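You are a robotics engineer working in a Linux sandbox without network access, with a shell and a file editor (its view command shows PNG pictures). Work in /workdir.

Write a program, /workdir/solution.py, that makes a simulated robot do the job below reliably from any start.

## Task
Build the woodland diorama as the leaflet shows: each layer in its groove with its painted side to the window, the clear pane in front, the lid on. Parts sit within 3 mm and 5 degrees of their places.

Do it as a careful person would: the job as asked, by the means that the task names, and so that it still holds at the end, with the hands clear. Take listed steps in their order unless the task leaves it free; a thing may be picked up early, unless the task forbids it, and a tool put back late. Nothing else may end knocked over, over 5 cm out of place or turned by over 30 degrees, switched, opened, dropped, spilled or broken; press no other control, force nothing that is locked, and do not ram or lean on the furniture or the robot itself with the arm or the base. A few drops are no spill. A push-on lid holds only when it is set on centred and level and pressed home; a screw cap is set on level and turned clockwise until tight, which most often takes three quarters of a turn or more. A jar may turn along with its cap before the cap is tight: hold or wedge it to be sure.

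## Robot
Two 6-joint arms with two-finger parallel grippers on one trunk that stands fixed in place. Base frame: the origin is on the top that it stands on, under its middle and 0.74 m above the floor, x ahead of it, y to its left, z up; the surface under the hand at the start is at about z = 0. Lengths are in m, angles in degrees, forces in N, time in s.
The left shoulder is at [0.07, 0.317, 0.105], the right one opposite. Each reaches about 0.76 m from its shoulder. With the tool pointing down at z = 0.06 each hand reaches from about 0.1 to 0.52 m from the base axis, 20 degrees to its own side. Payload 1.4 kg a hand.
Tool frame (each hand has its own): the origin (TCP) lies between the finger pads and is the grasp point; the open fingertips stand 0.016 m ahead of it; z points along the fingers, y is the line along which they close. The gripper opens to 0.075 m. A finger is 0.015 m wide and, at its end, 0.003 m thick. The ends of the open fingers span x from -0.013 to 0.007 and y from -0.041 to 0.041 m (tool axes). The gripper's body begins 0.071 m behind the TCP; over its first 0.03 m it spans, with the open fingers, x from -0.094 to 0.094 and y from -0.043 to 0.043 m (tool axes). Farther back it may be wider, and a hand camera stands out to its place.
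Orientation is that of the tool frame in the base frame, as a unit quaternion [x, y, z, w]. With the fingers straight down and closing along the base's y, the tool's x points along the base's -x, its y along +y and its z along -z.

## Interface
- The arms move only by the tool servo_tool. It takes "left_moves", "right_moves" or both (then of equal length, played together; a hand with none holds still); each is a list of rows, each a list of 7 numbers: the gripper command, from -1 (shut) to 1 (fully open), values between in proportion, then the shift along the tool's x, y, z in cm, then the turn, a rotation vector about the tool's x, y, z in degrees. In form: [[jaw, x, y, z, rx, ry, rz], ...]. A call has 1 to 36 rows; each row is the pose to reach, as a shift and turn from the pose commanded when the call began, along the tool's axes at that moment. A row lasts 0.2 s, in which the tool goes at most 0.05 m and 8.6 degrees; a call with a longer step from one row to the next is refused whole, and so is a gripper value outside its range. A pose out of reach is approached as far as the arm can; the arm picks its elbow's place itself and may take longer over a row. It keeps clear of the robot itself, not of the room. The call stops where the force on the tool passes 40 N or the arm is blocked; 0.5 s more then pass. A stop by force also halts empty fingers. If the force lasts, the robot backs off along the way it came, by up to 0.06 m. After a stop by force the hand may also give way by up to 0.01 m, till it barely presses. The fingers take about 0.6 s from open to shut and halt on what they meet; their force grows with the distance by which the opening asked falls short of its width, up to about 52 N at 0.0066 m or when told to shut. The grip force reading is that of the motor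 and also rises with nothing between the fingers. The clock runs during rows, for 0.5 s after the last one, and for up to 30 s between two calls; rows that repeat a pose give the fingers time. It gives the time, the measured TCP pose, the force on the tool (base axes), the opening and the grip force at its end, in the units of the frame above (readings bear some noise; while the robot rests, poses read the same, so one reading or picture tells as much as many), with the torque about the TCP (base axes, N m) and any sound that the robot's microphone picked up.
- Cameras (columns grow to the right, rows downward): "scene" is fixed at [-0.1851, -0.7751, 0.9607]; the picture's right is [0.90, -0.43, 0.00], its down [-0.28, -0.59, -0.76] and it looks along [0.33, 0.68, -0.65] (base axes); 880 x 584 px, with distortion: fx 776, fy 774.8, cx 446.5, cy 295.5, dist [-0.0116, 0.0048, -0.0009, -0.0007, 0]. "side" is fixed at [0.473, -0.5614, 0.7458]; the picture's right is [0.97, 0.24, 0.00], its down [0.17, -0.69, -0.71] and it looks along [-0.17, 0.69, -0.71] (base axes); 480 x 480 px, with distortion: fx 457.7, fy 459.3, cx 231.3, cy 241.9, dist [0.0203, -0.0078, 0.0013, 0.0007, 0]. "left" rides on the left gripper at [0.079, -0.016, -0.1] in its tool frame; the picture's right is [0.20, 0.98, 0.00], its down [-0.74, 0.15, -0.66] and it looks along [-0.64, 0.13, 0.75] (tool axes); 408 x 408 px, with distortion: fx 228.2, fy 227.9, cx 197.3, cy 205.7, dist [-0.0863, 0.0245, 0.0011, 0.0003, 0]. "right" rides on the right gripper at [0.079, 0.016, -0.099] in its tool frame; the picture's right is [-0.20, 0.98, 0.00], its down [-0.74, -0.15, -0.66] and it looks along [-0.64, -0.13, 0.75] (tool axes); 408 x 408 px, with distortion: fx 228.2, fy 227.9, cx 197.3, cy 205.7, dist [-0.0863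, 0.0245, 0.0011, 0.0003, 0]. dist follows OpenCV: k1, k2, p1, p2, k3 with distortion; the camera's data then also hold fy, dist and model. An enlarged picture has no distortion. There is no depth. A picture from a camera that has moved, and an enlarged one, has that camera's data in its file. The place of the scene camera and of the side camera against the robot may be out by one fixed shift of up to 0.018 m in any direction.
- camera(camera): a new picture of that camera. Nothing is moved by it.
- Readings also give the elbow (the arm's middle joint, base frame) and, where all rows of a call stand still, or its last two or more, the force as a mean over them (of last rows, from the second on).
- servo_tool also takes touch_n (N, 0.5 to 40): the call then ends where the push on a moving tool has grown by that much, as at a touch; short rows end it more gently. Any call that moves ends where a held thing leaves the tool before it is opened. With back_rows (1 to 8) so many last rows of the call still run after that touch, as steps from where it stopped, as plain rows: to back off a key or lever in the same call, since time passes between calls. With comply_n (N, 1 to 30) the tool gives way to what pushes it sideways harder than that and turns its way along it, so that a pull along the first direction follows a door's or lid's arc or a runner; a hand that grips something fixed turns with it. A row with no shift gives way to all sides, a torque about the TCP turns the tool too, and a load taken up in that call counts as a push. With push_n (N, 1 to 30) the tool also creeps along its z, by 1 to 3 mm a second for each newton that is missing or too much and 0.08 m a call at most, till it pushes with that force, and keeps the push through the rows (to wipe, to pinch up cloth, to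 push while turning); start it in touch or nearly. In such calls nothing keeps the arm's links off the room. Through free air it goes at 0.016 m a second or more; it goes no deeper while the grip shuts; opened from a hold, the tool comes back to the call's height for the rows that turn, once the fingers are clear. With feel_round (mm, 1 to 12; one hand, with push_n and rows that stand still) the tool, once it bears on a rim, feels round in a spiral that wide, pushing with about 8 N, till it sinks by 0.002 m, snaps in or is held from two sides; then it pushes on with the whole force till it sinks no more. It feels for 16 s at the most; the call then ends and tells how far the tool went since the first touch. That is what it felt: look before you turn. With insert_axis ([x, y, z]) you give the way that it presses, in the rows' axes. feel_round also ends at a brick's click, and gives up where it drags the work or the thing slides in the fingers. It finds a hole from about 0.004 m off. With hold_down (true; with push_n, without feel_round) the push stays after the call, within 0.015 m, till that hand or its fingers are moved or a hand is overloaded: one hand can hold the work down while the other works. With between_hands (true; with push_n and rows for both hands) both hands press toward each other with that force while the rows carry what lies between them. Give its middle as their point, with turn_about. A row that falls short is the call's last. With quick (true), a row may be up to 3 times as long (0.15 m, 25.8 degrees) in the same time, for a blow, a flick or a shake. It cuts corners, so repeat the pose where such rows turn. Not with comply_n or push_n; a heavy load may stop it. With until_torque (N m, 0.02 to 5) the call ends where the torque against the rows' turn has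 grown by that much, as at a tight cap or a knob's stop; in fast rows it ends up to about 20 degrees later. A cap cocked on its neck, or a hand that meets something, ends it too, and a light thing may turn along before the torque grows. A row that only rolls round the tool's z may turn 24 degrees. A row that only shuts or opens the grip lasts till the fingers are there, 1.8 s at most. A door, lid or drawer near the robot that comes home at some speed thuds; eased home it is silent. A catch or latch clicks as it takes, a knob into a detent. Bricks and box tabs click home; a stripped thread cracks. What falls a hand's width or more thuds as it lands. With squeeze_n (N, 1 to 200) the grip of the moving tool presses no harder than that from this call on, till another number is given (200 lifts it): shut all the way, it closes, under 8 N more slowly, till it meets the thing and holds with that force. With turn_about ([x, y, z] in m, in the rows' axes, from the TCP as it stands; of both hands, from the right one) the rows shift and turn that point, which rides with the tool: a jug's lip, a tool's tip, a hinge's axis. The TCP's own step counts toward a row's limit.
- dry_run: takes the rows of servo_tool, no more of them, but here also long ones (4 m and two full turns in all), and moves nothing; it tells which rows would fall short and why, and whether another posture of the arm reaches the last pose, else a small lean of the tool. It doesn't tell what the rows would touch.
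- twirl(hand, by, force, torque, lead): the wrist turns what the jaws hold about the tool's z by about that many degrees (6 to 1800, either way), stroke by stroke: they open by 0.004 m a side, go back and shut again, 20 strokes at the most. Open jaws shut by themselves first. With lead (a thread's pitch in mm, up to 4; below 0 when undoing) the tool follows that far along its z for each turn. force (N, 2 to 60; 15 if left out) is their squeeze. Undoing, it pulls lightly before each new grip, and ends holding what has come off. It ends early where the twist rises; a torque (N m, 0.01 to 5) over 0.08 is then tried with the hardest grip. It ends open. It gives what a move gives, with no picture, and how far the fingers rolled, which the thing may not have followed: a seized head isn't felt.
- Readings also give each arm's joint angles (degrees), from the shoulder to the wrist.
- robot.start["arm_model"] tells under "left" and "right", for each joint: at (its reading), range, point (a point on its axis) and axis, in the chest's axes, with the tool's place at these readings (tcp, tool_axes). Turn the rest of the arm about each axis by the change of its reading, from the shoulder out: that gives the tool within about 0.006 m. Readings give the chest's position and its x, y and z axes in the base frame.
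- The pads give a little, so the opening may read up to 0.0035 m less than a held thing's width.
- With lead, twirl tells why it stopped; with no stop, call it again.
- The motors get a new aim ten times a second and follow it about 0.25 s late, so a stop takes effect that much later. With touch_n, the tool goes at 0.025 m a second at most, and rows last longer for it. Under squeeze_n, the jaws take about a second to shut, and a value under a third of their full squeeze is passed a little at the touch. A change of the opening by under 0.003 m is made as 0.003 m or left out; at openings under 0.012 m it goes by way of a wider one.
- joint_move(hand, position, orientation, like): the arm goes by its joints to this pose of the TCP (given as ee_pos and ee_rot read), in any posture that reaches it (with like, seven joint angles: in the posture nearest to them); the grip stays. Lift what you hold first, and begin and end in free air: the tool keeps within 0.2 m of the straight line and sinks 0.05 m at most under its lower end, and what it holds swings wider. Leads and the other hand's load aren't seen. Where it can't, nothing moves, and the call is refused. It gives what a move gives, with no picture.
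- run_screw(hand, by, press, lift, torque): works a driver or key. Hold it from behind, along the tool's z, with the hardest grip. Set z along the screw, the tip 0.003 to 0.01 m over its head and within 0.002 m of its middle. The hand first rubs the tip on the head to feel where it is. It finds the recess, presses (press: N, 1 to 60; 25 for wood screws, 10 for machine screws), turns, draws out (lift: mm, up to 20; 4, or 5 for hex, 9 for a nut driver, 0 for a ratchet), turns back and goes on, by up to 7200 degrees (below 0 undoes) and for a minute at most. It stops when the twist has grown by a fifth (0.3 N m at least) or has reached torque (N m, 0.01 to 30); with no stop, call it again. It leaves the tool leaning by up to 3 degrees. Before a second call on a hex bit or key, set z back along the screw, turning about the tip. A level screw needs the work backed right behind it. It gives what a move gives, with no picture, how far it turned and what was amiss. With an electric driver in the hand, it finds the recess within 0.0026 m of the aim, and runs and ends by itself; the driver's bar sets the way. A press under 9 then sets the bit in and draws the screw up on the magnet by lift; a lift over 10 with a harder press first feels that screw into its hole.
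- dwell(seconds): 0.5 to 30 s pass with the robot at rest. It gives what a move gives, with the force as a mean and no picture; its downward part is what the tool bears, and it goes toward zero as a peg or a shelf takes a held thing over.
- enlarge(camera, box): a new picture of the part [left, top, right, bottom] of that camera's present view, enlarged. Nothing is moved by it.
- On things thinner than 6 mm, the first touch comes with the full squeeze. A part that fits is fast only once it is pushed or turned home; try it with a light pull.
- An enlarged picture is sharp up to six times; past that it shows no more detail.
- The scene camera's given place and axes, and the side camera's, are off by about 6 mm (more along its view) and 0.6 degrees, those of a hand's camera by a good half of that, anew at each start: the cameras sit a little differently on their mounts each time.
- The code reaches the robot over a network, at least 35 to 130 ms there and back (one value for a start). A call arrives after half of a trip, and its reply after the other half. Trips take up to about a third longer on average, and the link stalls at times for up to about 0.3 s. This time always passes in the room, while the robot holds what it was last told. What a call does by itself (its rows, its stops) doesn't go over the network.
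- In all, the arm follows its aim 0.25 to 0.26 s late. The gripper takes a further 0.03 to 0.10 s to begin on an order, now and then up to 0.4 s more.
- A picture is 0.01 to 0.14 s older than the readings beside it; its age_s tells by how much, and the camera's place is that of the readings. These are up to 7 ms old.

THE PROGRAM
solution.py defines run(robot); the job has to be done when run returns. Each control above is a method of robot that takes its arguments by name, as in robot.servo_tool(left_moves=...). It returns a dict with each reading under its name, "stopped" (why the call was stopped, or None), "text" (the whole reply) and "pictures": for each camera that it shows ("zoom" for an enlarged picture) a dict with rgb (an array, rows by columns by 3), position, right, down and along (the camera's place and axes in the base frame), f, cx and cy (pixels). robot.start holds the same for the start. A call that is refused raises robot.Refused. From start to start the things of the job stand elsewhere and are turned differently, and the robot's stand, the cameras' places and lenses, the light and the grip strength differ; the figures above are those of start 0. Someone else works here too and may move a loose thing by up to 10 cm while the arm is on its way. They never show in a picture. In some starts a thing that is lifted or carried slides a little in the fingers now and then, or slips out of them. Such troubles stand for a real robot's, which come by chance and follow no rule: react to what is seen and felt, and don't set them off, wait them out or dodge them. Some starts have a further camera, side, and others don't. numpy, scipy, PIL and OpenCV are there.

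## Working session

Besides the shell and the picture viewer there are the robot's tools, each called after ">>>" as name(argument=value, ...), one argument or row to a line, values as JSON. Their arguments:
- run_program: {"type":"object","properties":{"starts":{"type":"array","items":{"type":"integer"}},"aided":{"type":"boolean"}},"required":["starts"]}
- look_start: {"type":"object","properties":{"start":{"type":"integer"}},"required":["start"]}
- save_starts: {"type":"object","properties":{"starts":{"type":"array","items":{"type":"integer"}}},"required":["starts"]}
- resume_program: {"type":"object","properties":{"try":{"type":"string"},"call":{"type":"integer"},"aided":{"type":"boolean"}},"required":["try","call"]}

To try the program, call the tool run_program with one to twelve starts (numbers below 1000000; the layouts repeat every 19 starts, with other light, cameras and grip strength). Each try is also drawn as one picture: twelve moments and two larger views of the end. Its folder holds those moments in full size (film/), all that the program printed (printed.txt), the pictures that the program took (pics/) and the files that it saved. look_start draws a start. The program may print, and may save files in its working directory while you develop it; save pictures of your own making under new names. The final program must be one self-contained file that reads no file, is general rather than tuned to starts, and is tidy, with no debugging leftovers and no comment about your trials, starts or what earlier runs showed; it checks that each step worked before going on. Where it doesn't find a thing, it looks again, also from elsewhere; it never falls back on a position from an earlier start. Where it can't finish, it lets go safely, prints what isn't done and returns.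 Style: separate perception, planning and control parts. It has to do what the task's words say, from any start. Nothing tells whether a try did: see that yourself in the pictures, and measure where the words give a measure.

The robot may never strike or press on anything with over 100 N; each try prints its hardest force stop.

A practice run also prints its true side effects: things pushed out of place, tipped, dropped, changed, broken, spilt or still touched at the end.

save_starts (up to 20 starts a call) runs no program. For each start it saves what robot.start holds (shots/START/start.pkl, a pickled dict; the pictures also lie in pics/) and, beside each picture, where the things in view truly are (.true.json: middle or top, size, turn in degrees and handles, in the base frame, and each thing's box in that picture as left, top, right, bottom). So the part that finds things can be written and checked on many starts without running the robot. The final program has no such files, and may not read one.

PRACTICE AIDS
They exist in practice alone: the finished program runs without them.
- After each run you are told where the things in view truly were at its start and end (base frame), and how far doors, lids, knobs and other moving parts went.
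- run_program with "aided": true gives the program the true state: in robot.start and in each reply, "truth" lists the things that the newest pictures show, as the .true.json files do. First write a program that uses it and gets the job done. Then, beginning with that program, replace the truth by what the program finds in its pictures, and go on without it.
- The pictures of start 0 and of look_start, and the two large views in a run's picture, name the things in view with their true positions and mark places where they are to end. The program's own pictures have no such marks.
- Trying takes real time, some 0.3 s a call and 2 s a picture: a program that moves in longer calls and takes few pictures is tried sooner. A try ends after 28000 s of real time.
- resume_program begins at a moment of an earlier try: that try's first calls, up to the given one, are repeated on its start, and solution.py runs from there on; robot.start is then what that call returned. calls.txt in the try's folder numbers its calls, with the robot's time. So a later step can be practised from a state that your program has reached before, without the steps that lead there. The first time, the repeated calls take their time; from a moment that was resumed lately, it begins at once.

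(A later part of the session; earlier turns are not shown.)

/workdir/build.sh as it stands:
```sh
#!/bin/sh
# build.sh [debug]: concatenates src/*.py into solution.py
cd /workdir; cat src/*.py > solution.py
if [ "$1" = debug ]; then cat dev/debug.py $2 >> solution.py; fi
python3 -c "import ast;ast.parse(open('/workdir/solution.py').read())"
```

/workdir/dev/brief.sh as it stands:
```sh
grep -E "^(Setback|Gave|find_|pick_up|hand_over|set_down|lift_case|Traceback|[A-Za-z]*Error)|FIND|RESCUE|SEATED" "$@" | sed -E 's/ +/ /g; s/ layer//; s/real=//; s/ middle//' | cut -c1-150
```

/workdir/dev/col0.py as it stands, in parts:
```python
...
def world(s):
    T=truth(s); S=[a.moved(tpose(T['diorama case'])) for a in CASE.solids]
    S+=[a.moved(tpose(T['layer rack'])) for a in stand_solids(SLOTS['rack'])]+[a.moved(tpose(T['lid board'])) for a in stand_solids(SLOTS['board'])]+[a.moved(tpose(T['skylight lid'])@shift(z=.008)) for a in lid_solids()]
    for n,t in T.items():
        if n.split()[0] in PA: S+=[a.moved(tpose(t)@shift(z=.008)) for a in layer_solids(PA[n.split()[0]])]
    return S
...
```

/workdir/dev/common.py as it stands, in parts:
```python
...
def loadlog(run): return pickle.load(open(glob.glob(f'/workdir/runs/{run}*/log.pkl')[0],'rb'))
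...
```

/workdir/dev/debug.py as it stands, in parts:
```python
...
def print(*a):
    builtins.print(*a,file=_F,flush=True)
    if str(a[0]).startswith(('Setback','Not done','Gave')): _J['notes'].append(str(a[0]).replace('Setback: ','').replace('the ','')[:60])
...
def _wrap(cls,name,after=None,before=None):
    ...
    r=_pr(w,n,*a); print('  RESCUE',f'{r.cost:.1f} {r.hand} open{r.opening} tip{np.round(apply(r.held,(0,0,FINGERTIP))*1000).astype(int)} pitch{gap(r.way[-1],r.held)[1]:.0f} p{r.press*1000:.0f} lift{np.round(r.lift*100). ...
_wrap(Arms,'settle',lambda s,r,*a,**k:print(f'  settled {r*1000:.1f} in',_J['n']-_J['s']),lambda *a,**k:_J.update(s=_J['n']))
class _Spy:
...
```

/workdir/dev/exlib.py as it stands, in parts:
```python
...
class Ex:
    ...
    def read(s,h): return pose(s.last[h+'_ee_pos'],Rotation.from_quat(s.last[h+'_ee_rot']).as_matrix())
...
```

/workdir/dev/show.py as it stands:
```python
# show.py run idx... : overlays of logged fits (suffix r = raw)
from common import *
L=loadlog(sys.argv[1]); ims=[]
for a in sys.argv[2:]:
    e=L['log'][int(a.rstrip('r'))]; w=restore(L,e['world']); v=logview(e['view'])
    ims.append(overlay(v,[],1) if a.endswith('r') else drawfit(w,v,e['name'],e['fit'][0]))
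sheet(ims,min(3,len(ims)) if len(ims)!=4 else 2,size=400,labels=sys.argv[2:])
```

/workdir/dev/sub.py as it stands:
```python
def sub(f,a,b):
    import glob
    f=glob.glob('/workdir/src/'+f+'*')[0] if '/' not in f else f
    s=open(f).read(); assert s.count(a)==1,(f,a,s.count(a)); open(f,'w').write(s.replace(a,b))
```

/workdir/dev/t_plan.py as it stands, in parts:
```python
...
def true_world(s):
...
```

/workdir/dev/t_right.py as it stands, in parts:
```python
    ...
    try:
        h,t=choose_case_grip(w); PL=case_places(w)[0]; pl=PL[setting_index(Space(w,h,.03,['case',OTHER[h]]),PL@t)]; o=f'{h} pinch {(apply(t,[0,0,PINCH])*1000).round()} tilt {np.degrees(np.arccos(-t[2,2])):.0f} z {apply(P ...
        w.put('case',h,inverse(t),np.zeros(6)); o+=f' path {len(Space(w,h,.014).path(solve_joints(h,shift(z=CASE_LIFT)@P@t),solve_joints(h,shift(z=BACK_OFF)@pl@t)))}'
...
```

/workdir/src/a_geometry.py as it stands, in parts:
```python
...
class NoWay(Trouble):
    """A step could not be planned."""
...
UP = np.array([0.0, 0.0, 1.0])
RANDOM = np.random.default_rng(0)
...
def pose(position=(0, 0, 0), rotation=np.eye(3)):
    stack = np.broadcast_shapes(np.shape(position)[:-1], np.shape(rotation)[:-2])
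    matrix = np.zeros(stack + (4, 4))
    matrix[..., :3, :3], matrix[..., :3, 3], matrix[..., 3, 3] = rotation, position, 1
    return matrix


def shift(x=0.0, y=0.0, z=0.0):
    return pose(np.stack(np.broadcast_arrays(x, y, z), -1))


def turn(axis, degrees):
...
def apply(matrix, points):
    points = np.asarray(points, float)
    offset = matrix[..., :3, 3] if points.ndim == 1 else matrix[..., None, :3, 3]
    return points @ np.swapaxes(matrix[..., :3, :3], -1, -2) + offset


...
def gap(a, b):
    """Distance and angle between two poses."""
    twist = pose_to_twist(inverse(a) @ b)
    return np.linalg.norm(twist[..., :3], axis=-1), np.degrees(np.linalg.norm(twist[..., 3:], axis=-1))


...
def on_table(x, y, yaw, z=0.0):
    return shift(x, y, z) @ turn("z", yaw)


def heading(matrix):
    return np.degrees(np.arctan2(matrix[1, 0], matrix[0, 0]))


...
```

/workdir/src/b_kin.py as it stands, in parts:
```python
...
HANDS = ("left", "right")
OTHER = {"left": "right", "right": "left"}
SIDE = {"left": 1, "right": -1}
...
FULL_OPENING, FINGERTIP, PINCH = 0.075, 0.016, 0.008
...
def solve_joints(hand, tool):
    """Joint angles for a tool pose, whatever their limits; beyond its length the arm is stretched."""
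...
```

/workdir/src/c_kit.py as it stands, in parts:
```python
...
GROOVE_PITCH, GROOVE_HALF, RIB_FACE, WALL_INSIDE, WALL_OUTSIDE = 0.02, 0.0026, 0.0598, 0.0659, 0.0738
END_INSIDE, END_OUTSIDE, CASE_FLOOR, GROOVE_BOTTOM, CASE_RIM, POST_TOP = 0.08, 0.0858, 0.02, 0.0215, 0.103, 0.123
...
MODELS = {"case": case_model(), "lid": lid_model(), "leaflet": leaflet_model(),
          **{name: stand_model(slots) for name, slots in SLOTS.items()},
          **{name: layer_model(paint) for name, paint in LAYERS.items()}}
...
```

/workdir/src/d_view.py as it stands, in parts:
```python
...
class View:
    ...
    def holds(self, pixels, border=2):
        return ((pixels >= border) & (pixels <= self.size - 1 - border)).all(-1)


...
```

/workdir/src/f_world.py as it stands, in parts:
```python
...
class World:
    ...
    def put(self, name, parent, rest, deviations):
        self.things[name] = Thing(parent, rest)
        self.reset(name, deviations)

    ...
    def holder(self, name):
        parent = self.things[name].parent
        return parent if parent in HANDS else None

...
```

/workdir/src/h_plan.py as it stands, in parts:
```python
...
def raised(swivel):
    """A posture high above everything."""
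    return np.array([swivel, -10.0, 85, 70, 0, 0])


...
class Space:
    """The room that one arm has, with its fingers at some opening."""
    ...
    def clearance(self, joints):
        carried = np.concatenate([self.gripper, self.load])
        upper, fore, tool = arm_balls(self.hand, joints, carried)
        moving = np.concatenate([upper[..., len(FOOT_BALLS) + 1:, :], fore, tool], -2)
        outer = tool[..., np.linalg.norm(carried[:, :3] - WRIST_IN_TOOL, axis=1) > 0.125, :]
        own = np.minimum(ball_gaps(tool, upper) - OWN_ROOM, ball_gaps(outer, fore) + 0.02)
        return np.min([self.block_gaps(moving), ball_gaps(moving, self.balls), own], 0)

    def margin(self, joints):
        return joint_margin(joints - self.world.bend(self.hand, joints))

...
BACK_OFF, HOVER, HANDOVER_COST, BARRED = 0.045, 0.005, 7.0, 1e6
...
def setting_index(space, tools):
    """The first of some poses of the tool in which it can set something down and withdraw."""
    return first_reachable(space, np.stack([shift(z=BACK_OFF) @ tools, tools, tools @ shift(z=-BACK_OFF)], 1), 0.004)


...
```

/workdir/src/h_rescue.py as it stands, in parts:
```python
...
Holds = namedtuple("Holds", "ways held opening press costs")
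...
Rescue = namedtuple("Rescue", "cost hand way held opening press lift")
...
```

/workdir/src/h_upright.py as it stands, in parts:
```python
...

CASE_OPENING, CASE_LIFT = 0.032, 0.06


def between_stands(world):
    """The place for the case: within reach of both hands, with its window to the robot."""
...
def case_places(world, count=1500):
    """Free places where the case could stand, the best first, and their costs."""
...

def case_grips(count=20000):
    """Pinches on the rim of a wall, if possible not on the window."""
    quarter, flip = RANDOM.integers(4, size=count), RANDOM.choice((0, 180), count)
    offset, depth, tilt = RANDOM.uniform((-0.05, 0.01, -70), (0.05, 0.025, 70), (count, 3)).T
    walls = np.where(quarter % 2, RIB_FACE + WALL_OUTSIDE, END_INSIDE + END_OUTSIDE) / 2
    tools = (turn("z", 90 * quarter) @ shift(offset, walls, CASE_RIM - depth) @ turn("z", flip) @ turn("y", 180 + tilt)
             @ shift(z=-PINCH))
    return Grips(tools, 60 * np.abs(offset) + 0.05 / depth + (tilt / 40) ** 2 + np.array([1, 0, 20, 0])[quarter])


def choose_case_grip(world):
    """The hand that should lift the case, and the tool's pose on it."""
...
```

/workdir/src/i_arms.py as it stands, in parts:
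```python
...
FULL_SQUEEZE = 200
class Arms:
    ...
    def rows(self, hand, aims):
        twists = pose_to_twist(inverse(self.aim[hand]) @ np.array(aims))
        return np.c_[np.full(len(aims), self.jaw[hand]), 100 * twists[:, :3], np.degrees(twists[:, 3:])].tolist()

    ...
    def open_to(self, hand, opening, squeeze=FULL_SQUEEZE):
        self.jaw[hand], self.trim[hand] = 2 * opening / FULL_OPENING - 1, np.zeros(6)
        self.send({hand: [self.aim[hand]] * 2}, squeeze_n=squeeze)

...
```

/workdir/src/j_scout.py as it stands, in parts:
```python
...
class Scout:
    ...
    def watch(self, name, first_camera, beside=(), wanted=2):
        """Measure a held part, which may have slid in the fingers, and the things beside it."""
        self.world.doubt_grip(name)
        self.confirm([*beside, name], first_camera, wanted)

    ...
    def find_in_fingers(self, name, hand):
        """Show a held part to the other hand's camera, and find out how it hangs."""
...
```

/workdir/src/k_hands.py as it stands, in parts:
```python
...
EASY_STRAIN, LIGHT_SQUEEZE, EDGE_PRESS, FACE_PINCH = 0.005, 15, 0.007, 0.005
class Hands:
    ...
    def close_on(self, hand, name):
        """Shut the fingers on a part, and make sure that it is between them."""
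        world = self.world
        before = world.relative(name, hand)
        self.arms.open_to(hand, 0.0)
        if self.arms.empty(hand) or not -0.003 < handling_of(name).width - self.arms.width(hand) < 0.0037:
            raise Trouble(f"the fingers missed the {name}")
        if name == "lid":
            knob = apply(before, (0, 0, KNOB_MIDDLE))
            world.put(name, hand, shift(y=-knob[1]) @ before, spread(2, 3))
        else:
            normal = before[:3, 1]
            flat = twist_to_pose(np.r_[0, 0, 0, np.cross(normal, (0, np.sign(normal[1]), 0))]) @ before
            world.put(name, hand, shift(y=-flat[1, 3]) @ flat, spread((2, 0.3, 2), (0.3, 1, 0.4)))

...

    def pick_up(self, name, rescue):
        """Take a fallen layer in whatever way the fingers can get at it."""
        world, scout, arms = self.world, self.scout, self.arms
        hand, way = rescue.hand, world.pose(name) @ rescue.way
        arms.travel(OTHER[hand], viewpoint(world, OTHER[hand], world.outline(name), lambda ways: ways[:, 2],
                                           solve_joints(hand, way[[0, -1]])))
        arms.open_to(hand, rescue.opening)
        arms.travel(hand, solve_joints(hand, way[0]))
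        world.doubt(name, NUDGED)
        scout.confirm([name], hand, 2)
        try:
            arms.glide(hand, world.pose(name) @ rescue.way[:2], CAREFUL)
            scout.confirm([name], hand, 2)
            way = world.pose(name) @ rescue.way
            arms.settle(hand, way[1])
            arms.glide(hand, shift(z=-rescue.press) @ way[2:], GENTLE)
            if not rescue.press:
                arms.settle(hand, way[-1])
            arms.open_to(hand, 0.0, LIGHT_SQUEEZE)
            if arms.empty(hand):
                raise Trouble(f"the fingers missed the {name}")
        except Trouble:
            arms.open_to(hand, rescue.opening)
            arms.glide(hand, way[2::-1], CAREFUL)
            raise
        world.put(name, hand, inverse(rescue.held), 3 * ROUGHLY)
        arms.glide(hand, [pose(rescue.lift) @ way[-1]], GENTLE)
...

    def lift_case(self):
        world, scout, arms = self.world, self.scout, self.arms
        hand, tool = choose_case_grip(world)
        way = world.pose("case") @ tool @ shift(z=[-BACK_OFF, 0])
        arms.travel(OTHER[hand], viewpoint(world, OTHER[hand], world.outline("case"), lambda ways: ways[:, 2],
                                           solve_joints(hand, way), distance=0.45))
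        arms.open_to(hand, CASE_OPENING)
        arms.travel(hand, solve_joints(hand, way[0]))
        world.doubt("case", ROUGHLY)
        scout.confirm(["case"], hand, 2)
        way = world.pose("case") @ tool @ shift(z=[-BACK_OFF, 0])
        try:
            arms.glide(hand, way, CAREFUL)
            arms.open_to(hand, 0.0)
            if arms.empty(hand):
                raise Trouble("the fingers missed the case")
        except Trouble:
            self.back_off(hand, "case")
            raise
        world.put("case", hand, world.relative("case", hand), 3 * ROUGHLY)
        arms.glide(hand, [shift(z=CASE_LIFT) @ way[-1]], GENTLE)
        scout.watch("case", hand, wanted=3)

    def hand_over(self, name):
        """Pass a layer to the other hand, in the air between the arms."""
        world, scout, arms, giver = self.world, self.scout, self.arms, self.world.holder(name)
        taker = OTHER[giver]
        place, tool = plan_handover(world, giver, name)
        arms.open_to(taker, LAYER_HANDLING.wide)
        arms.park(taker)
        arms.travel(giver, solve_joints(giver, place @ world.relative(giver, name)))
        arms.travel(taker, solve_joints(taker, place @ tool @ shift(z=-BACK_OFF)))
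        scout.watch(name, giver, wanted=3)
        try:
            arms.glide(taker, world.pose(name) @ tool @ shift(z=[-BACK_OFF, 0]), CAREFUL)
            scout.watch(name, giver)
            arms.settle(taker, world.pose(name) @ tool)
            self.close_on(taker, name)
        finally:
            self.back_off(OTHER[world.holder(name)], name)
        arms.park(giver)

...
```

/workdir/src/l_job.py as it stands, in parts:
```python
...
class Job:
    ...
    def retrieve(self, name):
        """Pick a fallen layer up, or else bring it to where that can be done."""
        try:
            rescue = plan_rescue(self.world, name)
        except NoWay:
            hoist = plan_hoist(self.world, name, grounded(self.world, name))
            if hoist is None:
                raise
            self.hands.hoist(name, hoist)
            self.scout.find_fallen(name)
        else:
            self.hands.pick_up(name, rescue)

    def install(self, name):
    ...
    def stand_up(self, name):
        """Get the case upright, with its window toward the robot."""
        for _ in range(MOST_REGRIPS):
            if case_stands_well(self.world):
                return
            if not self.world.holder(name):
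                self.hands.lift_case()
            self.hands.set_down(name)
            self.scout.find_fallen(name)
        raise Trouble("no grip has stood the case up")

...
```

```bash
cd /workdir/dev && export OMP_NUM_THREADS=1 OPENBLAS_NUM_THREADS=1 && cat > t_r2.py <<'E'
from t_plan import *
TIP=[turn("x", 93.7) @ shift(y=half,z=-.019) @ turn("z", 90 * q) for q, half in enumerate((0.092, 0.08) * 2)]
w=true_world(4); w.missing=set(); w.put('leaflet',None,on_table(.617,-.195,-90),np.zeros(6))
for h in HANDS: w.motors[h]=raised(SIDE[h]*10)
P=turn('z',-30)@TIP[3]; P=shift(*(np.array([.396,-.097])-apply(P,MODELS['case'].middle)[:2]))@P; w.put('case',None,P,np.zeros(6))
G=case_grips(); rows=[]; PL,PC=case_places(w); print(len(PL))
for h in HANDS:
    sp=Space(w,h,CASE_OPENING,[OTHER[h]]); s2=Space(w,h,CASE_OPENING,[OTHER[h],'case'])
    for t in G.tools:
        q=solve_joints(h,np.array([P@t@shift(z=-BACK_OFF),P@t,shift(z=CASE_LIFT)@P@t]))
        if sp.margin(q).min()>3: rows.append((sp.clearance(q[:2]).min(),t,s2,h,(apply(t,[0,0,PINCH])*1000).round(),t[:3,2].round(1),t[:3,0].round(1),sp.margin(q).round(),*[(s.clearance(q[:2])*1000).round() for s in(sp,s2)],q[1].round()))
for r in sorted(rows,key=lambda r:-r[0])[:8]:
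    t,s2,h=r[1:4]; q=solve_joints(h,PL@t); m=s2.margin(q); k=m.argmax()
    print(*r[3:],'| best place margin',m[k].round(),round(heading(PL[k])),q[k].round(),(s2.clearance(q[k])*1000).round())
E
python3 t_r2.py
```

```text
746
right [ -6. -83.  92.] [ 0.4 -0.  -0.9] [ 0.9 -0.   0.4] [10. 12. 23.] [17.  2.] [17.  4.] [ 26. -23. 163. -30.  32. -11.] | best place margin 22.0 -42 [ 42. -11. 125.  64. -21. -96.] 78.0
right [-17.  83.  92.] [ 0.3 -0.  -1. ] [ 1.  -0.   0.3] [15. 21. 21.] [11.  2.] [11.  5.] [ -1.   7. 137. -30.  59. -21.] | best place margin 23.0 -23 [ 62.   5. 109.  65. -16. -94.] 64.0
right [  1. -83.  93.] [ 0.4 -0.  -0.9] [ 0.9 -0.   0.4] [12. 14. 25.] [20.  2.] [20.  4.] [ 27. -22. 161. -26.  31. -12.] | best place margin 23.0 -38 [ 48. -19. 132.  65. -23. -95.] 61.0
right [-23.  83.  91.] [ 0.3 -0.  -1. ] [ 1.  -0.   0.3] [14. 21. 21.] [13.  1.] [13.  8.] [ -1.   7. 138. -32.  59. -19.] | best place margin 22.0 -29 [ 55.   5. 108.  66. -15. -96.] 70.0
right [ -2. -83.  91.] [ 0.4 -0.  -0.9] [ 0.9 -0.   0.4] [10. 12. 23.] [15.  1.] [15.  1.] [ 26. -21. 163. -31.  32. -11.] | best place margin 22.0 -38 [ 47. -19. 131.  66. -21. -96.] 62.0
right [-11. -83.  88.] [ 0.3 -0.  -1. ] [ 1.  -0.   0.3] [ 8. 11. 21.] [12.  1.] [12.  1.] [ 26. -21. 164. -37.  33.  -9.] | best place margin 21.0 -46 [ 44. -13. 127.  67. -17. -91.] 77.0
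right [ -9. -83.  93.] [ 0.3 -0.  -0.9] [ 0.9 -0.   0.3] [ 8. 11. 21.] [13.  1.] [13.  1.] [ 25. -22. 164. -35.  33. -10.] | best place margin 21.0 -42 [ 41. -11. 124.  65. -18. -97.] 77.0
right [-23. -83.  92.] [ 0.3 -0.  -1. ] [ 1.  -0.   0.3] [ 9. 11. 22.] [21.  1.] [22. 12.] [ 25. -25. 164. -33.  34.  -9.] | best place margin 22.0 -42 [ 44. -11. 124.  66. -16. -94.] 77.0
```

```bash
cd /workdir/dev && export OMP_NUM_THREADS=1 OPENBLAS_NUM_THREADS=1 && python3 - <<'E'
import re
f='/workdir/src/h_upright.py'; s=open(f).read()
s=s[:s.index('def case_grips')]+'''def case_holds(count=30000):
    """Pinches on the rim of a wall, if possible not on the window. Pitched fingers straighten the case as it rises."""
    quarter, flip = RANDOM.integers(4, size=count), RANDOM.choice((0, 180), count)
    offset, depth, tilt, pitch = RANDOM.uniform((-0.05, 0.012, -70, -30), (0.05, 0.025, 70, 30), (count, 4)).T
    walls = np.where(quarter % 2, RIB_FACE + WALL_OUTSIDE, END_INSIDE + END_OUTSIDE) / 2
    pinches = turn("z", 90 * quarter) @ shift(offset, walls, CASE_RIM - depth)
    tools = turn("z", flip) @ turn("y", 180 + tilt) @ shift(z=-PINCH)
    costs = 60 * np.abs(offset) + 0.05 / depth + (tilt / 40) ** 2 + (pitch / 15) ** 2 + np.array([2, 0, 20, 0])[quarter]
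    return Holds((pinches @ turn("x", pitch) @ tools)[:, None] @ shift(z=[-BACK_OFF, 0]), pinches @ tools, 0.044, 0.0, costs)


def plan_case_lift(world):
    """The best way for either hand to lift the case so that it can be stood up."""
    (places, place_costs), holds, options = case_places(world), case_holds(), []
    ways, lift = world.pose("case") @ holds.ways, 0.06 * UP
    for hand in HANDS:
        space, later = (Space(world, hand, holds.opening, [OTHER[hand], *names]) for names in ([], ["case"]))
        joints = solve_joints(hand, np.concatenate([ways, pose(lift) @ ways[:, 1:]], 1))
        for index in np.nonzero(space.margin(joints).min(1) > 6)[0]:
            if (all(holds.costs[index] < option.cost for option in options)
                    and space.clearance(joints[index, :2]).min() > 0.003):
                with suppress(NoWay):
                    cost = holds.costs[index] + place_costs[setting_index(later, places @ holds.held[index])]
                    options.append(Rescue(cost, hand, holds.ways[index], holds.held[index], holds.opening, 0.0, lift))
    if not options:
        raise NoWay("no grip stands the case up")
    return min(options, key=lambda option: option.cost)
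'''
s=s.replace('CASE_OPENING, CASE_LIFT = 0.032, 0.06\n\n\n','')
open(f,'w').write(s)
from sub import sub
t='/workdir/dev/t_right.py'
sub(t,"h,t=choose_case_grip(w);","r=plan_case_lift(w); h,t=r.hand,r.held;")
sub(t,"o=f'{h} pinch","o=f'{r.cost:.1f} {h} pitch {gap(r.way[-1],t)[1]:.0f} pinch")
sub(t,"shift(z=CASE_LIFT)@P@t","pose(r.lift)@P@r.way[-1]")
E
python3 t_right.py 1
```

```text
4 3 [ 0.4 -0.1] opens to -120 2.4 right pitch 4 pinch [-67.   3.  79.] tilt 7 z 0.14 to [ 0.29 -0.17] -91 path 4 1.1s
0 2 [0.28 0.2 ] opens to -38 3.1 right pitch 7 pinch [67. -1. 80.] tilt 29 z 0.09 to [0.29 0.09] -88 path 3 0.9s
1 3 [0.33 0.15] opens to -152 4.3 left pitch 10 pinch [-67.  -6.  84.] tilt 35 z 0.14 to [0.31 0.09] -90 path 4 2.3s
2 1 [ 0.26 -0.23] opens to -80 24.5 right pitch 14 pinch [ 11. -83.  79.] tilt 34 z 0.09 to [ 0.3  -0.21] -90 path 4 1.3s
3 3 [0.25 0.15] opens to -166 6.2 left pitch 5 pinch [-12.  83.  81.] tilt 43 z 0.09 to [0.3  0.07] -87 path 4 1.9s
4 3 [ 0.4 -0.1] opens to -120 2.4 right pitch 3 pinch [-67.   5.  79.] tilt 1 z 0.14 to [ 0.3  -0.17] -93 path 4 1.2s
5 1 [ 0.26 -0.21] opens to -17 no grip stands the case up 0.6s
6 2 [0.35 0.11] opens to 171 3.0 right pitch 5 pinch [-67.   0.  79.] tilt 33 z 0.09 to [0.29 0.08] -87 path 2 1.1s
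7 3 [ 0.3  -0.13] opens to -32 no grip stands the case up 0.7s
8 2 [0.37 0.  ] opens to -76 3.4 right pitch 0 pinch [-67.  -3.  80.] tilt 33 z 0.09 to [0.29 0.08] -80 path 4 1.1s
9 1 [ 0.27 -0.27] opens to 141 5.8 right pitch 7 pinch [ 2. 83. 82.] tilt 40 z 0.08 to [ 0.3  -0.21] -91 path 3 6.4s
10 0 [0.32 0.13] opens to 4 no grip stands the case up 0.7s
11 2 [ 0.21 -0.18] opens to -179 3.5 right pitch 13 pinch [67.  1. 79.] tilt 34 z 0.09 to [ 0.3 -0.2] -87 path 4 2.0s
12 2 [0.28 0.07] opens to 156 4.3 left pitch 3 pinch [-67. -12.  84.] tilt 14 z 0.10 to [0.27 0.08] -79 path 2 1.1s
13 3 [0.39 0.05] opens to -140 3.4 left pitch 2 pinch [-67.   1.  79.] tilt 44 z 0.14 to [0.29 0.1 ] -85 path 4 1.3s
14 2 [0.34 0.05] opens to -87 3.7 right pitch 12 pinch [ 67. -13.  78.] tilt 16 z 0.10 to [0.3  0.07] -94 path 4 1.3s
15 1 [0.26 0.09] opens to -149 2.6 right pitch 4 pinch [67. -4. 79.] tilt 9 z 0.14 to [0.29 0.11] -92 path 4 1.8s
16 2 [0.29 0.14] opens to -160 2.8 left pitch 4 pinch [-67.  -0.  80.] tilt 30 z 0.09 to [0.29 0.1 ] -93 path 4 1.1s
17 2 [ 0.22 -0.26] opens to 84 3.3 left pitch 7 pinch [-67. -13.  79.] tilt 15 z 0.10 to [ 0.3  -0.17] -91 path 3 1.4s
18 2 [ 0.33 -0.23] opens to -81 4.3 right pitch 15 pinch [-67.  -7.  78.] tilt 35 z 0.10 to [ 0.3 -0.2] -89 path 4 1.1s
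```

```bash
cd /workdir/dev && export OMP_NUM_THREADS=1 OPENBLAS_NUM_THREADS=1 && python3 - <<'E'
from sub import sub
f='/workdir/src/k_hands.py'; s=open(f).read()
s=s[:s.index('    def lift_case')]+s[s.index('    def hand_over'):]
open(f,'w').write(s)
sub('k_','''    def pick_up(self, name, rescue):
        """Take a fallen layer in whatever way the fingers can get at it."""''','''    def pick_up(self, name, rescue, squeeze):
        """Take a fallen thing in whatever way the fingers can get at it."""''')
sub('k_',"arms.open_to(hand, 0.0, LIGHT_SQUEEZE)","arms.open_to(hand, 0.0, squeeze)")
sub('k_','''            arms.open_to(hand, 0.0)
        scout.find_in_fingers(name, hand)
''','''            arms.open_to(hand, 0.0)
''')
sub('l_','''            self.hands.pick_up(name, rescue)
''','''            self.hands.pick_up(name, rescue, LIGHT_SQUEEZE)
            self.scout.find_in_fingers(name, rescue.hand)
''')
sub('l_','''                self.hands.lift_case()
''','''                self.hands.pick_up(name, plan_case_lift(self.world), FULL_SQUEEZE)
            self.scout.watch(name, OTHER[self.world.holder(name)], wanted=3)
''')
sub('h_u',"shift(z=[-BACK_OFF, 0]), pinches @ tools, 0.044, 0.0, costs)","shift(z=[-0.07, -BACK_OFF, -0.01, 0])\n    return Holds(ways, pinches @ tools, 0.044, 0.0, costs)")
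sub('h_u',"    return Holds((pinches @","    ways = (pinches @")
sub('h_u','''    ways, lift = world.pose("case") @ holds.ways, 0.06 * UP''','''    ways, lift = world.pose("case") @ holds.ways[:, [0, -1]], 0.06 * UP''')
sub('h_u','''        for index in np.nonzero(space.margin(joints).min(1) > 6)[0]:
            if (all(holds.costs[index] < option.cost for option in options)
                    and space.clearance(joints[index, :2]).min() > 0.003):
                with suppress(NoWay):
                    cost = holds.costs[index] +''','''        margins = space.margin(joints).min(1)
        costs = holds.costs + (12 - margins).clip(0) / 4
        for index in np.nonzero(margins > 3)[0]:
            if all(costs[index] < option.cost for option in options) and space.clearance(joints[index, :2]).min() > 0.003:
                with suppress(NoWay):
                    cost = costs[index] +''')
sub('/workdir/dev/debug.py',"_wrap(Arms,'settle'","""_pc=plan_case_lift
def plan_case_lift(w):
    r=_pc(w); print('  RESCUE case',f'{r.cost:.1f} {r.hand} tip{np.round(apply(r.held,(0,0,FINGERTIP))*1000).astype(int)} pitch{gap(r.way[-1],r.held)[1]:.0f}'); return r
_wrap(Arms,'settle'""")
E
python3 t_right.py 0; cd ..; ./build.sh debug
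```

```text
4 3 [ 0.4 -0.1] opens to -120 2.6 right pitch 4 pinch [-67.   3.  79.] tilt 7 z 0.14 to [ 0.29 -0.17] -91 path 4 1.2s
```

>>> run_program(
  starts=[194,213,193,198],
)

```text
start 194: the program ran to its end; ended at 180 s after 63 calls; force stops 0; side effects: dio case is still touched; picture: runs/025_start194/film.png
truly, at the start (base frame, m): diorama case middle [0.396, -0.097, 0.082], turned 99.0 degrees; blue sky layer middle [0.304, 0.103, 0.058], turned -105.0 degrees; purple mountain layer middle [0.174, 0.138, 0.058], turned -105.0 degrees; teal hill layer middle [0.226, -0.435, 0.058], turned -87.0 degrees; green fir layer middle [0.392, 0.081, 0.058], turned -105.0 degrees; yellow fence layer middle [0.261, 0.115, 0.058], turned -105.0 degrees; red toadstool layer middle [0.348, 0.092, 0.058], turned -105.0 degrees; black bough layer middle [0.217, 0.126, 0.058], turned -105.0 degrees; clear pane middle [0.184, -0.437, 0.058], turned -87.0 degrees; skylight lid middle [0.348, -0.429, 0.036], turned -87.0 degrees; lid board middle [0.306, -0.431, 0.014], turned -87.0 degrees; ledger paper pad middle [0.58, 0.31, 0.006], turned -93.0 degrees; layer rack middle [0.283, 0.109, 0.014], turned -105.0 degrees; floral paper pad middle [0.58, -0.575, 0.006], turned -88.0 degrees
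truly, at the end (base frame, m): diorama case middle [0.381, -0.113, 0.107], turned -145.0 degrees; blue sky layer middle [0.304, 0.103, 0.058], turned -105.0 degrees; purple mountain layer middle [0.174, 0.137, 0.058], turned -105.0 degrees; teal hill layer middle [0.226, -0.435, 0.058], turned -87.0 degrees; green fir layer middle [0.391, 0.081, 0.058], turned -105.0 degrees; yellow fence layer middle [0.261, 0.115, 0.058], turned -105.0 degrees; red toadstool layer middle [0.348, 0.092, 0.058], turned -105.0 degrees; black bough layer middle [0.217, 0.126, 0.058], turned -105.0 degrees; clear pane middle [0.184, -0.437, 0.058], turned -87.0 degrees; skylight lid middle [0.348, -0.429, 0.036], turned -87.0 degrees; diorama leaflet middle [0.604, -0.22, 0.133], turned -90.0 degrees; layer rack middle [0.283, 0.109, 0.014], turned -105.0 degrees; lid board middle [0.306, -0.431, 0.014], turned -87.0 degrees
done=0 real=209 cpu=77 calls=63 EXC KeyError('case')

start 213: the program ran to its end; ended at 169 s after 62 calls; force stops 0; side effects: dio case is still touched; picture: runs/025_start213/film.png
truly, at the start (base frame, m): diorama case middle [0.396, -0.097, 0.082], turned 99.0 degrees; blue sky layer middle [0.304, 0.103, 0.058], turned -105.0 degrees; purple mountain layer middle [0.174, 0.138, 0.058], turned -105.0 degrees; teal hill layer middle [0.226, -0.435, 0.058], turned -87.0 degrees; green fir layer middle [0.392, 0.081, 0.058], turned -105.0 degrees; yellow fence layer middle [0.261, 0.115, 0.058], turned -105.0 degrees; red toadstool layer middle [0.348, 0.092, 0.058], turned -105.0 degrees; black bough layer middle [0.217, 0.126, 0.058], turned -105.0 degrees; clear pane middle [0.184, -0.437, 0.058], turned -87.0 degrees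; skylight lid middle [0.348, -0.429, 0.036], turned -87.0 degrees; lid board middle [0.306, -0.431, 0.014], turned -87.0 degrees; ledger paper pad middle [0.58, 0.31, 0.006], turned -93.0 degrees; layer rack middle [0.283, 0.109, 0.014], turned -105.0 degrees; floral paper pad middle [0.58, -0.575, 0.006], turned -88.0 degrees
truly, at the end (base frame, m): diorama case middle [0.375, -0.112, 0.105], turned -156.0 degrees; blue sky layer middle [0.304, 0.103, 0.058], turned -105.0 degrees; purple mountain layer middle [0.174, 0.138, 0.058], turned -105.0 degrees; teal hill layer middle [0.226, -0.435, 0.058], turned -87.0 degrees; green fir layer middle [0.392, 0.081, 0.058], turned -105.0 degrees; yellow fence layer middle [0.261, 0.115, 0.058], turned -105.0 degrees; red toadstool layer middle [0.348, 0.092, 0.058], turned -105.0 degrees; black bough layer middle [0.217, 0.126, 0.058], turned -105.0 degrees; clear pane middle [0.184, -0.437, 0.058], turned -87.0 degrees; skylight lid middle [0.348, -0.429, 0.036], turned -87.0 degrees; diorama leaflet middle [0.604, -0.22, 0.133], turned -90.0 degrees; layer rack middle [0.283, 0.109, 0.014], turned -105.0 degrees; lid board middle [0.306, -0.431, 0.014], turned -87.0 degrees; ledger paper pad middle [0.58, 0.31, 0.006], turned -93.0 degrees
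done=0 real=204 cpu=76 calls=62 EXC KeyError('case')

start 193: the program ran to its end; ended at 406 s after 255 calls; force stops 0; side effects: none; picture: runs/025_start193/film.png
truly, at the start (base frame, m): diorama case middle [0.274, 0.119, 0.062], turned -62.0 degrees; blue sky layer middle [0.36, 0.37, 0.058], turned -86.0 degrees; purple mountain layer middle [0.226, 0.361, 0.058], turned -86.0 degrees; teal hill layer middle [0.258, -0.228, 0.058], turned -79.0 degrees; green fir layer middle [0.45, 0.376, 0.058], turned -86.0 degrees; yellow fence layer middle [0.315, 0.367, 0.058], turned -86.0 degrees; red toadstool layer middle [0.405, 0.373, 0.058], turned -86.0 degrees; black bough layer middle [0.27, 0.364, 0.058], turned -86.0 degrees; clear pane middle [0.217, -0.236, 0.058], turned -79.0 degrees; skylight lid middle [0.378, -0.205, 0.036], turned -79.0 degrees; lid board middle [0.337, -0.213, 0.014], turned -79.0 degrees; layer rack middle [0.338, 0.368, 0.014], turned -86.0 degrees; floral paper pad middle [0.63, -0.325, 0.006], turned -88.0 degrees; door lever middle [-0.111, 0.772, 0.281], turned to -0.0 degrees (shut 0.0, open 40.0)
truly, at the end (base frame, m): diorama case middle [0.274, 0.119, 0.062], turned -62.0 degrees; blue sky layer middle [0.336, 0.152, 0.072], turned -62.0 degrees; purple mountain layer middle [0.318, 0.143, 0.072], turned -62.0 degrees; teal hill layer middle [0.3, 0.133, 0.072], turned -62.0 degrees; green fir layer middle [0.282, 0.124, 0.072], turned -62.0 degrees; yellow fence layer middle [0.265, 0.114, 0.072], turned -62.0 degrees; red toadstool layer middle [0.248, 0.105, 0.072], turned -62.0 degrees; black bough layer middle [0.23, 0.095, 0.072], turned -62.0 degrees; clear pane middle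 [0.212, 0.085, 0.072], turned -62.0 degrees; skylight lid middle [0.273, 0.119, 0.125], turned -62.0 degrees; layer rack middle [0.339, 0.369, 0.014], turned -86.0 degrees; lid board middle [0.337, -0.213, 0.014], turned -79.0 degrees; diorama leaflet middle [0.618, 0.158, 0.133], turned -93.0 degrees; floral paper pad middle [0.63, -0.325, 0.006], turned -88.0 degrees; ledger paper pad middle [0.63, 0.56, 0.006], turned -93.0 degrees
truly, parts that move: door lever turns from 0 (shut) to 40 (open) degrees: -0 at the start, -0 to -0 on the way, -0 at the end
done=9 real=439 cpu=54 calls=255

start 198: the program ran to its end; ended at 558 s after 321 calls; force stops 0; side effects: none; picture: runs/025_start198/film.png
truly, at the start (base frame, m): diorama case middle [0.4, 0.101, 0.062], turned -98.0 degrees; blue sky layer middle [0.318, 0.417, 0.058], turned -110.0 degrees; purple mountain layer middle [0.191, 0.464, 0.058], turned -110.0 degrees; teal hill layer middle [0.263, -0.216, 0.058], turned -93.0 degrees; green fir layer middle [0.402, 0.386, 0.058], turned -110.0 degrees; yellow fence layer middle [0.276, 0.433, 0.058], turned -110.0 degrees; red toadstool layer middle [0.36, 0.401, 0.058], turned -110.0 degrees; black bough layer middle [0.234, 0.448, 0.058], turned -110.0 degrees; clear pane middle [0.221, -0.214, 0.058], turned -93.0 degrees; skylight lid middle [0.385, -0.222, 0.036], turned -93.0 degrees; lid board middle [0.343, -0.22, 0.014], turned -93.0 degrees; layer rack middle [0.297, 0.425, 0.014], turned -110.0 degrees; floral paper pad middle [0.63, -0.325, 0.006], turned -88.0 degrees; door lever middle [-0.111, 0.772, 0.281], turned to -0.0 degrees (shut 0.0, open 40.0); diorama leaflet middle [0.63, 0.077, 0.133], turned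 -90.0 degrees
truly, at the end (base frame, m): diorama case middle [0.4, 0.101, 0.062], turned -98.0 degrees; blue sky layer middle [0.47, 0.092, 0.072], turned -98.0 degrees; purple mountain layer middle [0.45, 0.094, 0.072], turned -98.0 degrees; teal hill layer middle [0.431, 0.098, 0.072], turned -98.0 degrees; green fir layer middle [0.41, 0.099, 0.072], turned -97.0 degrees; yellow fence layer middle [0.39, 0.101, 0.072], turned -97.0 degrees; red toadstool layer middle [0.371, 0.104, 0.072], turned -98.0 degrees; black bough layer middle [0.351, 0.108, 0.072], turned -98.0 degrees; clear pane middle [0.331, 0.11, 0.072], turned -98.0 degrees; skylight lid middle [0.4, 0.1, 0.125], turned -98.0 degrees; layer rack middle [0.297, 0.425, 0.014], turned -110.0 degrees; lid board middle [0.343, -0.22, 0.014], turned -93.0 degrees; floral paper pad middle [0.63, -0.325, 0.006], turned -88.0 degrees; diorama leaflet middle [0.63, 0.077, 0.133], turned -90.0 degrees; ledger paper pad middle [0.63, 0.56, 0.006], turned -93.0 degrees
truly, parts that move: door lever turns from 0 (shut) to 40 (open) degrees: -0 at the start, -0 to -0 on the way, -0 at the end
done=9 real=589 cpu=65 calls=321 this grip does not take blue layer to its place. | a move fell short.
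```

```bash
cd /workdir && sh dev/brief.sh runs/025_start194/debug.txt; grep -A40 '^pick_up' runs/025_start194/debug.txt | cut -c1-170 | head -36; ls runs/025_start194/film runs/025_start194/pics | tail -22 | tr '\n' ' '; cd dev; python3 - <<'E'
from common import *
L=loadlog('025_start194'); n=len(L['log']); print(n)
os.system(f'python3 show.py 025_start194 {n-3} {n-2} {n-1}')
E
```

```text
find_fallen ['case'] t=55.8 68 call=16
 FIND#0 case OnGround 4 score 0.24 [401.4 -93. 81.4] y [0.87, -0.49, -0.06] z [-0.49, -0.87, -0.05]
 FIND#1 case OnGround 8 score 0.26 [402.1 -92.2 81.5] y [0.88, -0.47, -0.05] z [-0.48, -0.88, -0.06]
 RESCUE case 2.9 right tip[-67 2 72] pitch12
pick_up ['case'] t=153.2 186 call=47
KeyError: 'case'
pick_up ['case'] t=153.2 real=186 call=47
      call48 left rows9 lag [ 0.3  0.3 -0.2 -0.  -1.1 -0.1] strain 1.8 F [-1.8, 1.5, -1.2] w 0.0 
      call49 right rows2 lag [-0.3  0.1 -0.2  0.1 -0.1 -0.1] strain 2.3 F [0.8, 0.7, 1.1] w 0.0438 
      call50 right rows17 lag [ 0.1 -0.1  0.2 -0.5  0.3 -0.1] strain 1.7 F [-0.1, -0.4, 1.8] w 0.0438 
    fit#169 right case 0.68 n472 c0.57/266 [-2.2  9.3 -3.3  0.  -0.1  0. ]
    fit#170 left case 0.78 n110 c0.91/247 [ 2.6 -2.6 -0.5 -0.2 -0.1  0.4]
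      call53 right rows7 lag [ 0.1 -0.3 -0.  -0.5 -0.7  0.6] strain 3.4 F [-1.5, -0.2, 0.4] w 0.0438 
    fit#171 right case 0.65 n440 c0.56/268 [-0.6 -0.6 -1.  -0.2  0.1  0. ]
    fit#172 left case 0.79 n110 c0.95/253 [ 0.   0.   0.1 -0.1 -0.1  0.1]
      call56 right rows3 lag [ 0.  -0.3 -0.  -0.5 -0.3  0.4] strain 2.7 F [0.2, -0.5, 0.7] w 0.0438 
  settled 1.2 in 1
      call57 right rows13 lag [ 0.1  0.2 -0.3 -0.8 -0.3  0.5] strain 3.6 F [-1.8, -1.0, 0.3] w 0.0438 
      call58 right rows3 lag [ 0.1  0.2 -0.  -1.  -0.2  0.5] strain 2.7 F [-2.2, 0.3, 0.8] w 0.0438 
  settled 1.0 in 1
      call59 right rows2 lag [ 0.1 -0.   0.1  1.2 -1.3  1.9] strain 3.9 F [-3.1, -0.7, 1.1] w 0.014 
      call60 right rows16 lag [-0.1 -0.8 -1.  -5.4  1.9  3.4] strain 30.2 F [0.0, -0.8, -11.0] w 0.014 
    fit#173 left case 0.78 n107 c0.98/247 [ 2.7 -5.1 -1.2 -2.9 -0.5 -0.2]
    fit#174 right case 0.71 n366 c0.61/209 [-3.7  0.1 -0.6 -0.2  0.7  0.1]
    fit#175 scene case 0.73 n127 c0.96/180 [-0.2  0.   0.6  0.   0.1 -0.1]
^^^^
  File "solution.py", line 2559, in run
    job.build()
    ~~~~~~~~~^^
  File "solution.py", line 2541, in build
    persist("case", self.stand_up, self.take_stock)
    ~~~~~~~^^^^^^^^^^^^^^^^^^^^^^^^^^^^^^^^^^^^^^^^
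  File "solution.py", line 2452, in persist
    return step(name)
  File "solution.py", line 2534, in stand_up
    self.scout.watch(name, OTHER[self.world.holder(name)], wanted=3)
    ~~~~~~~~~~~~~~~~^^^^^^^^^^^^^^^^^^^^^^^^^^^^^^^^^^^^^^^^^^^^^^^^
  File "solution.py", line 2579, in g
    if after: after(self,r,*a,**k)
              ~~~~~^^^^^^^^^^^^^^^
  File "solution.py", line 2597, in <lambda>
    _wrap(_c,'watch',lambda j,r,name,*a,**k:print('  off seat',_tw(inverse(SEATS[name])@j.world.relative(name,'case')),'in hand',_tw(twist_to_pose(j.world.value(name)))))
060_zoom.json 060_zoom.png 061_zoom.json 061_zoom.png 062_zoom.json 062_zoom.png 063_zoom.json 063_zoom.png 068_zoom.json 068_zoom.png 069_zoom.json 069_zoom.png 071_zoom.json 071_zoom.png 072_zoom.json 072_zoom.png 080_zoom.json 080_zoom.png 081_zoom.json 081_zoom.png 082_zoom.json 082_zoom.png 176
```

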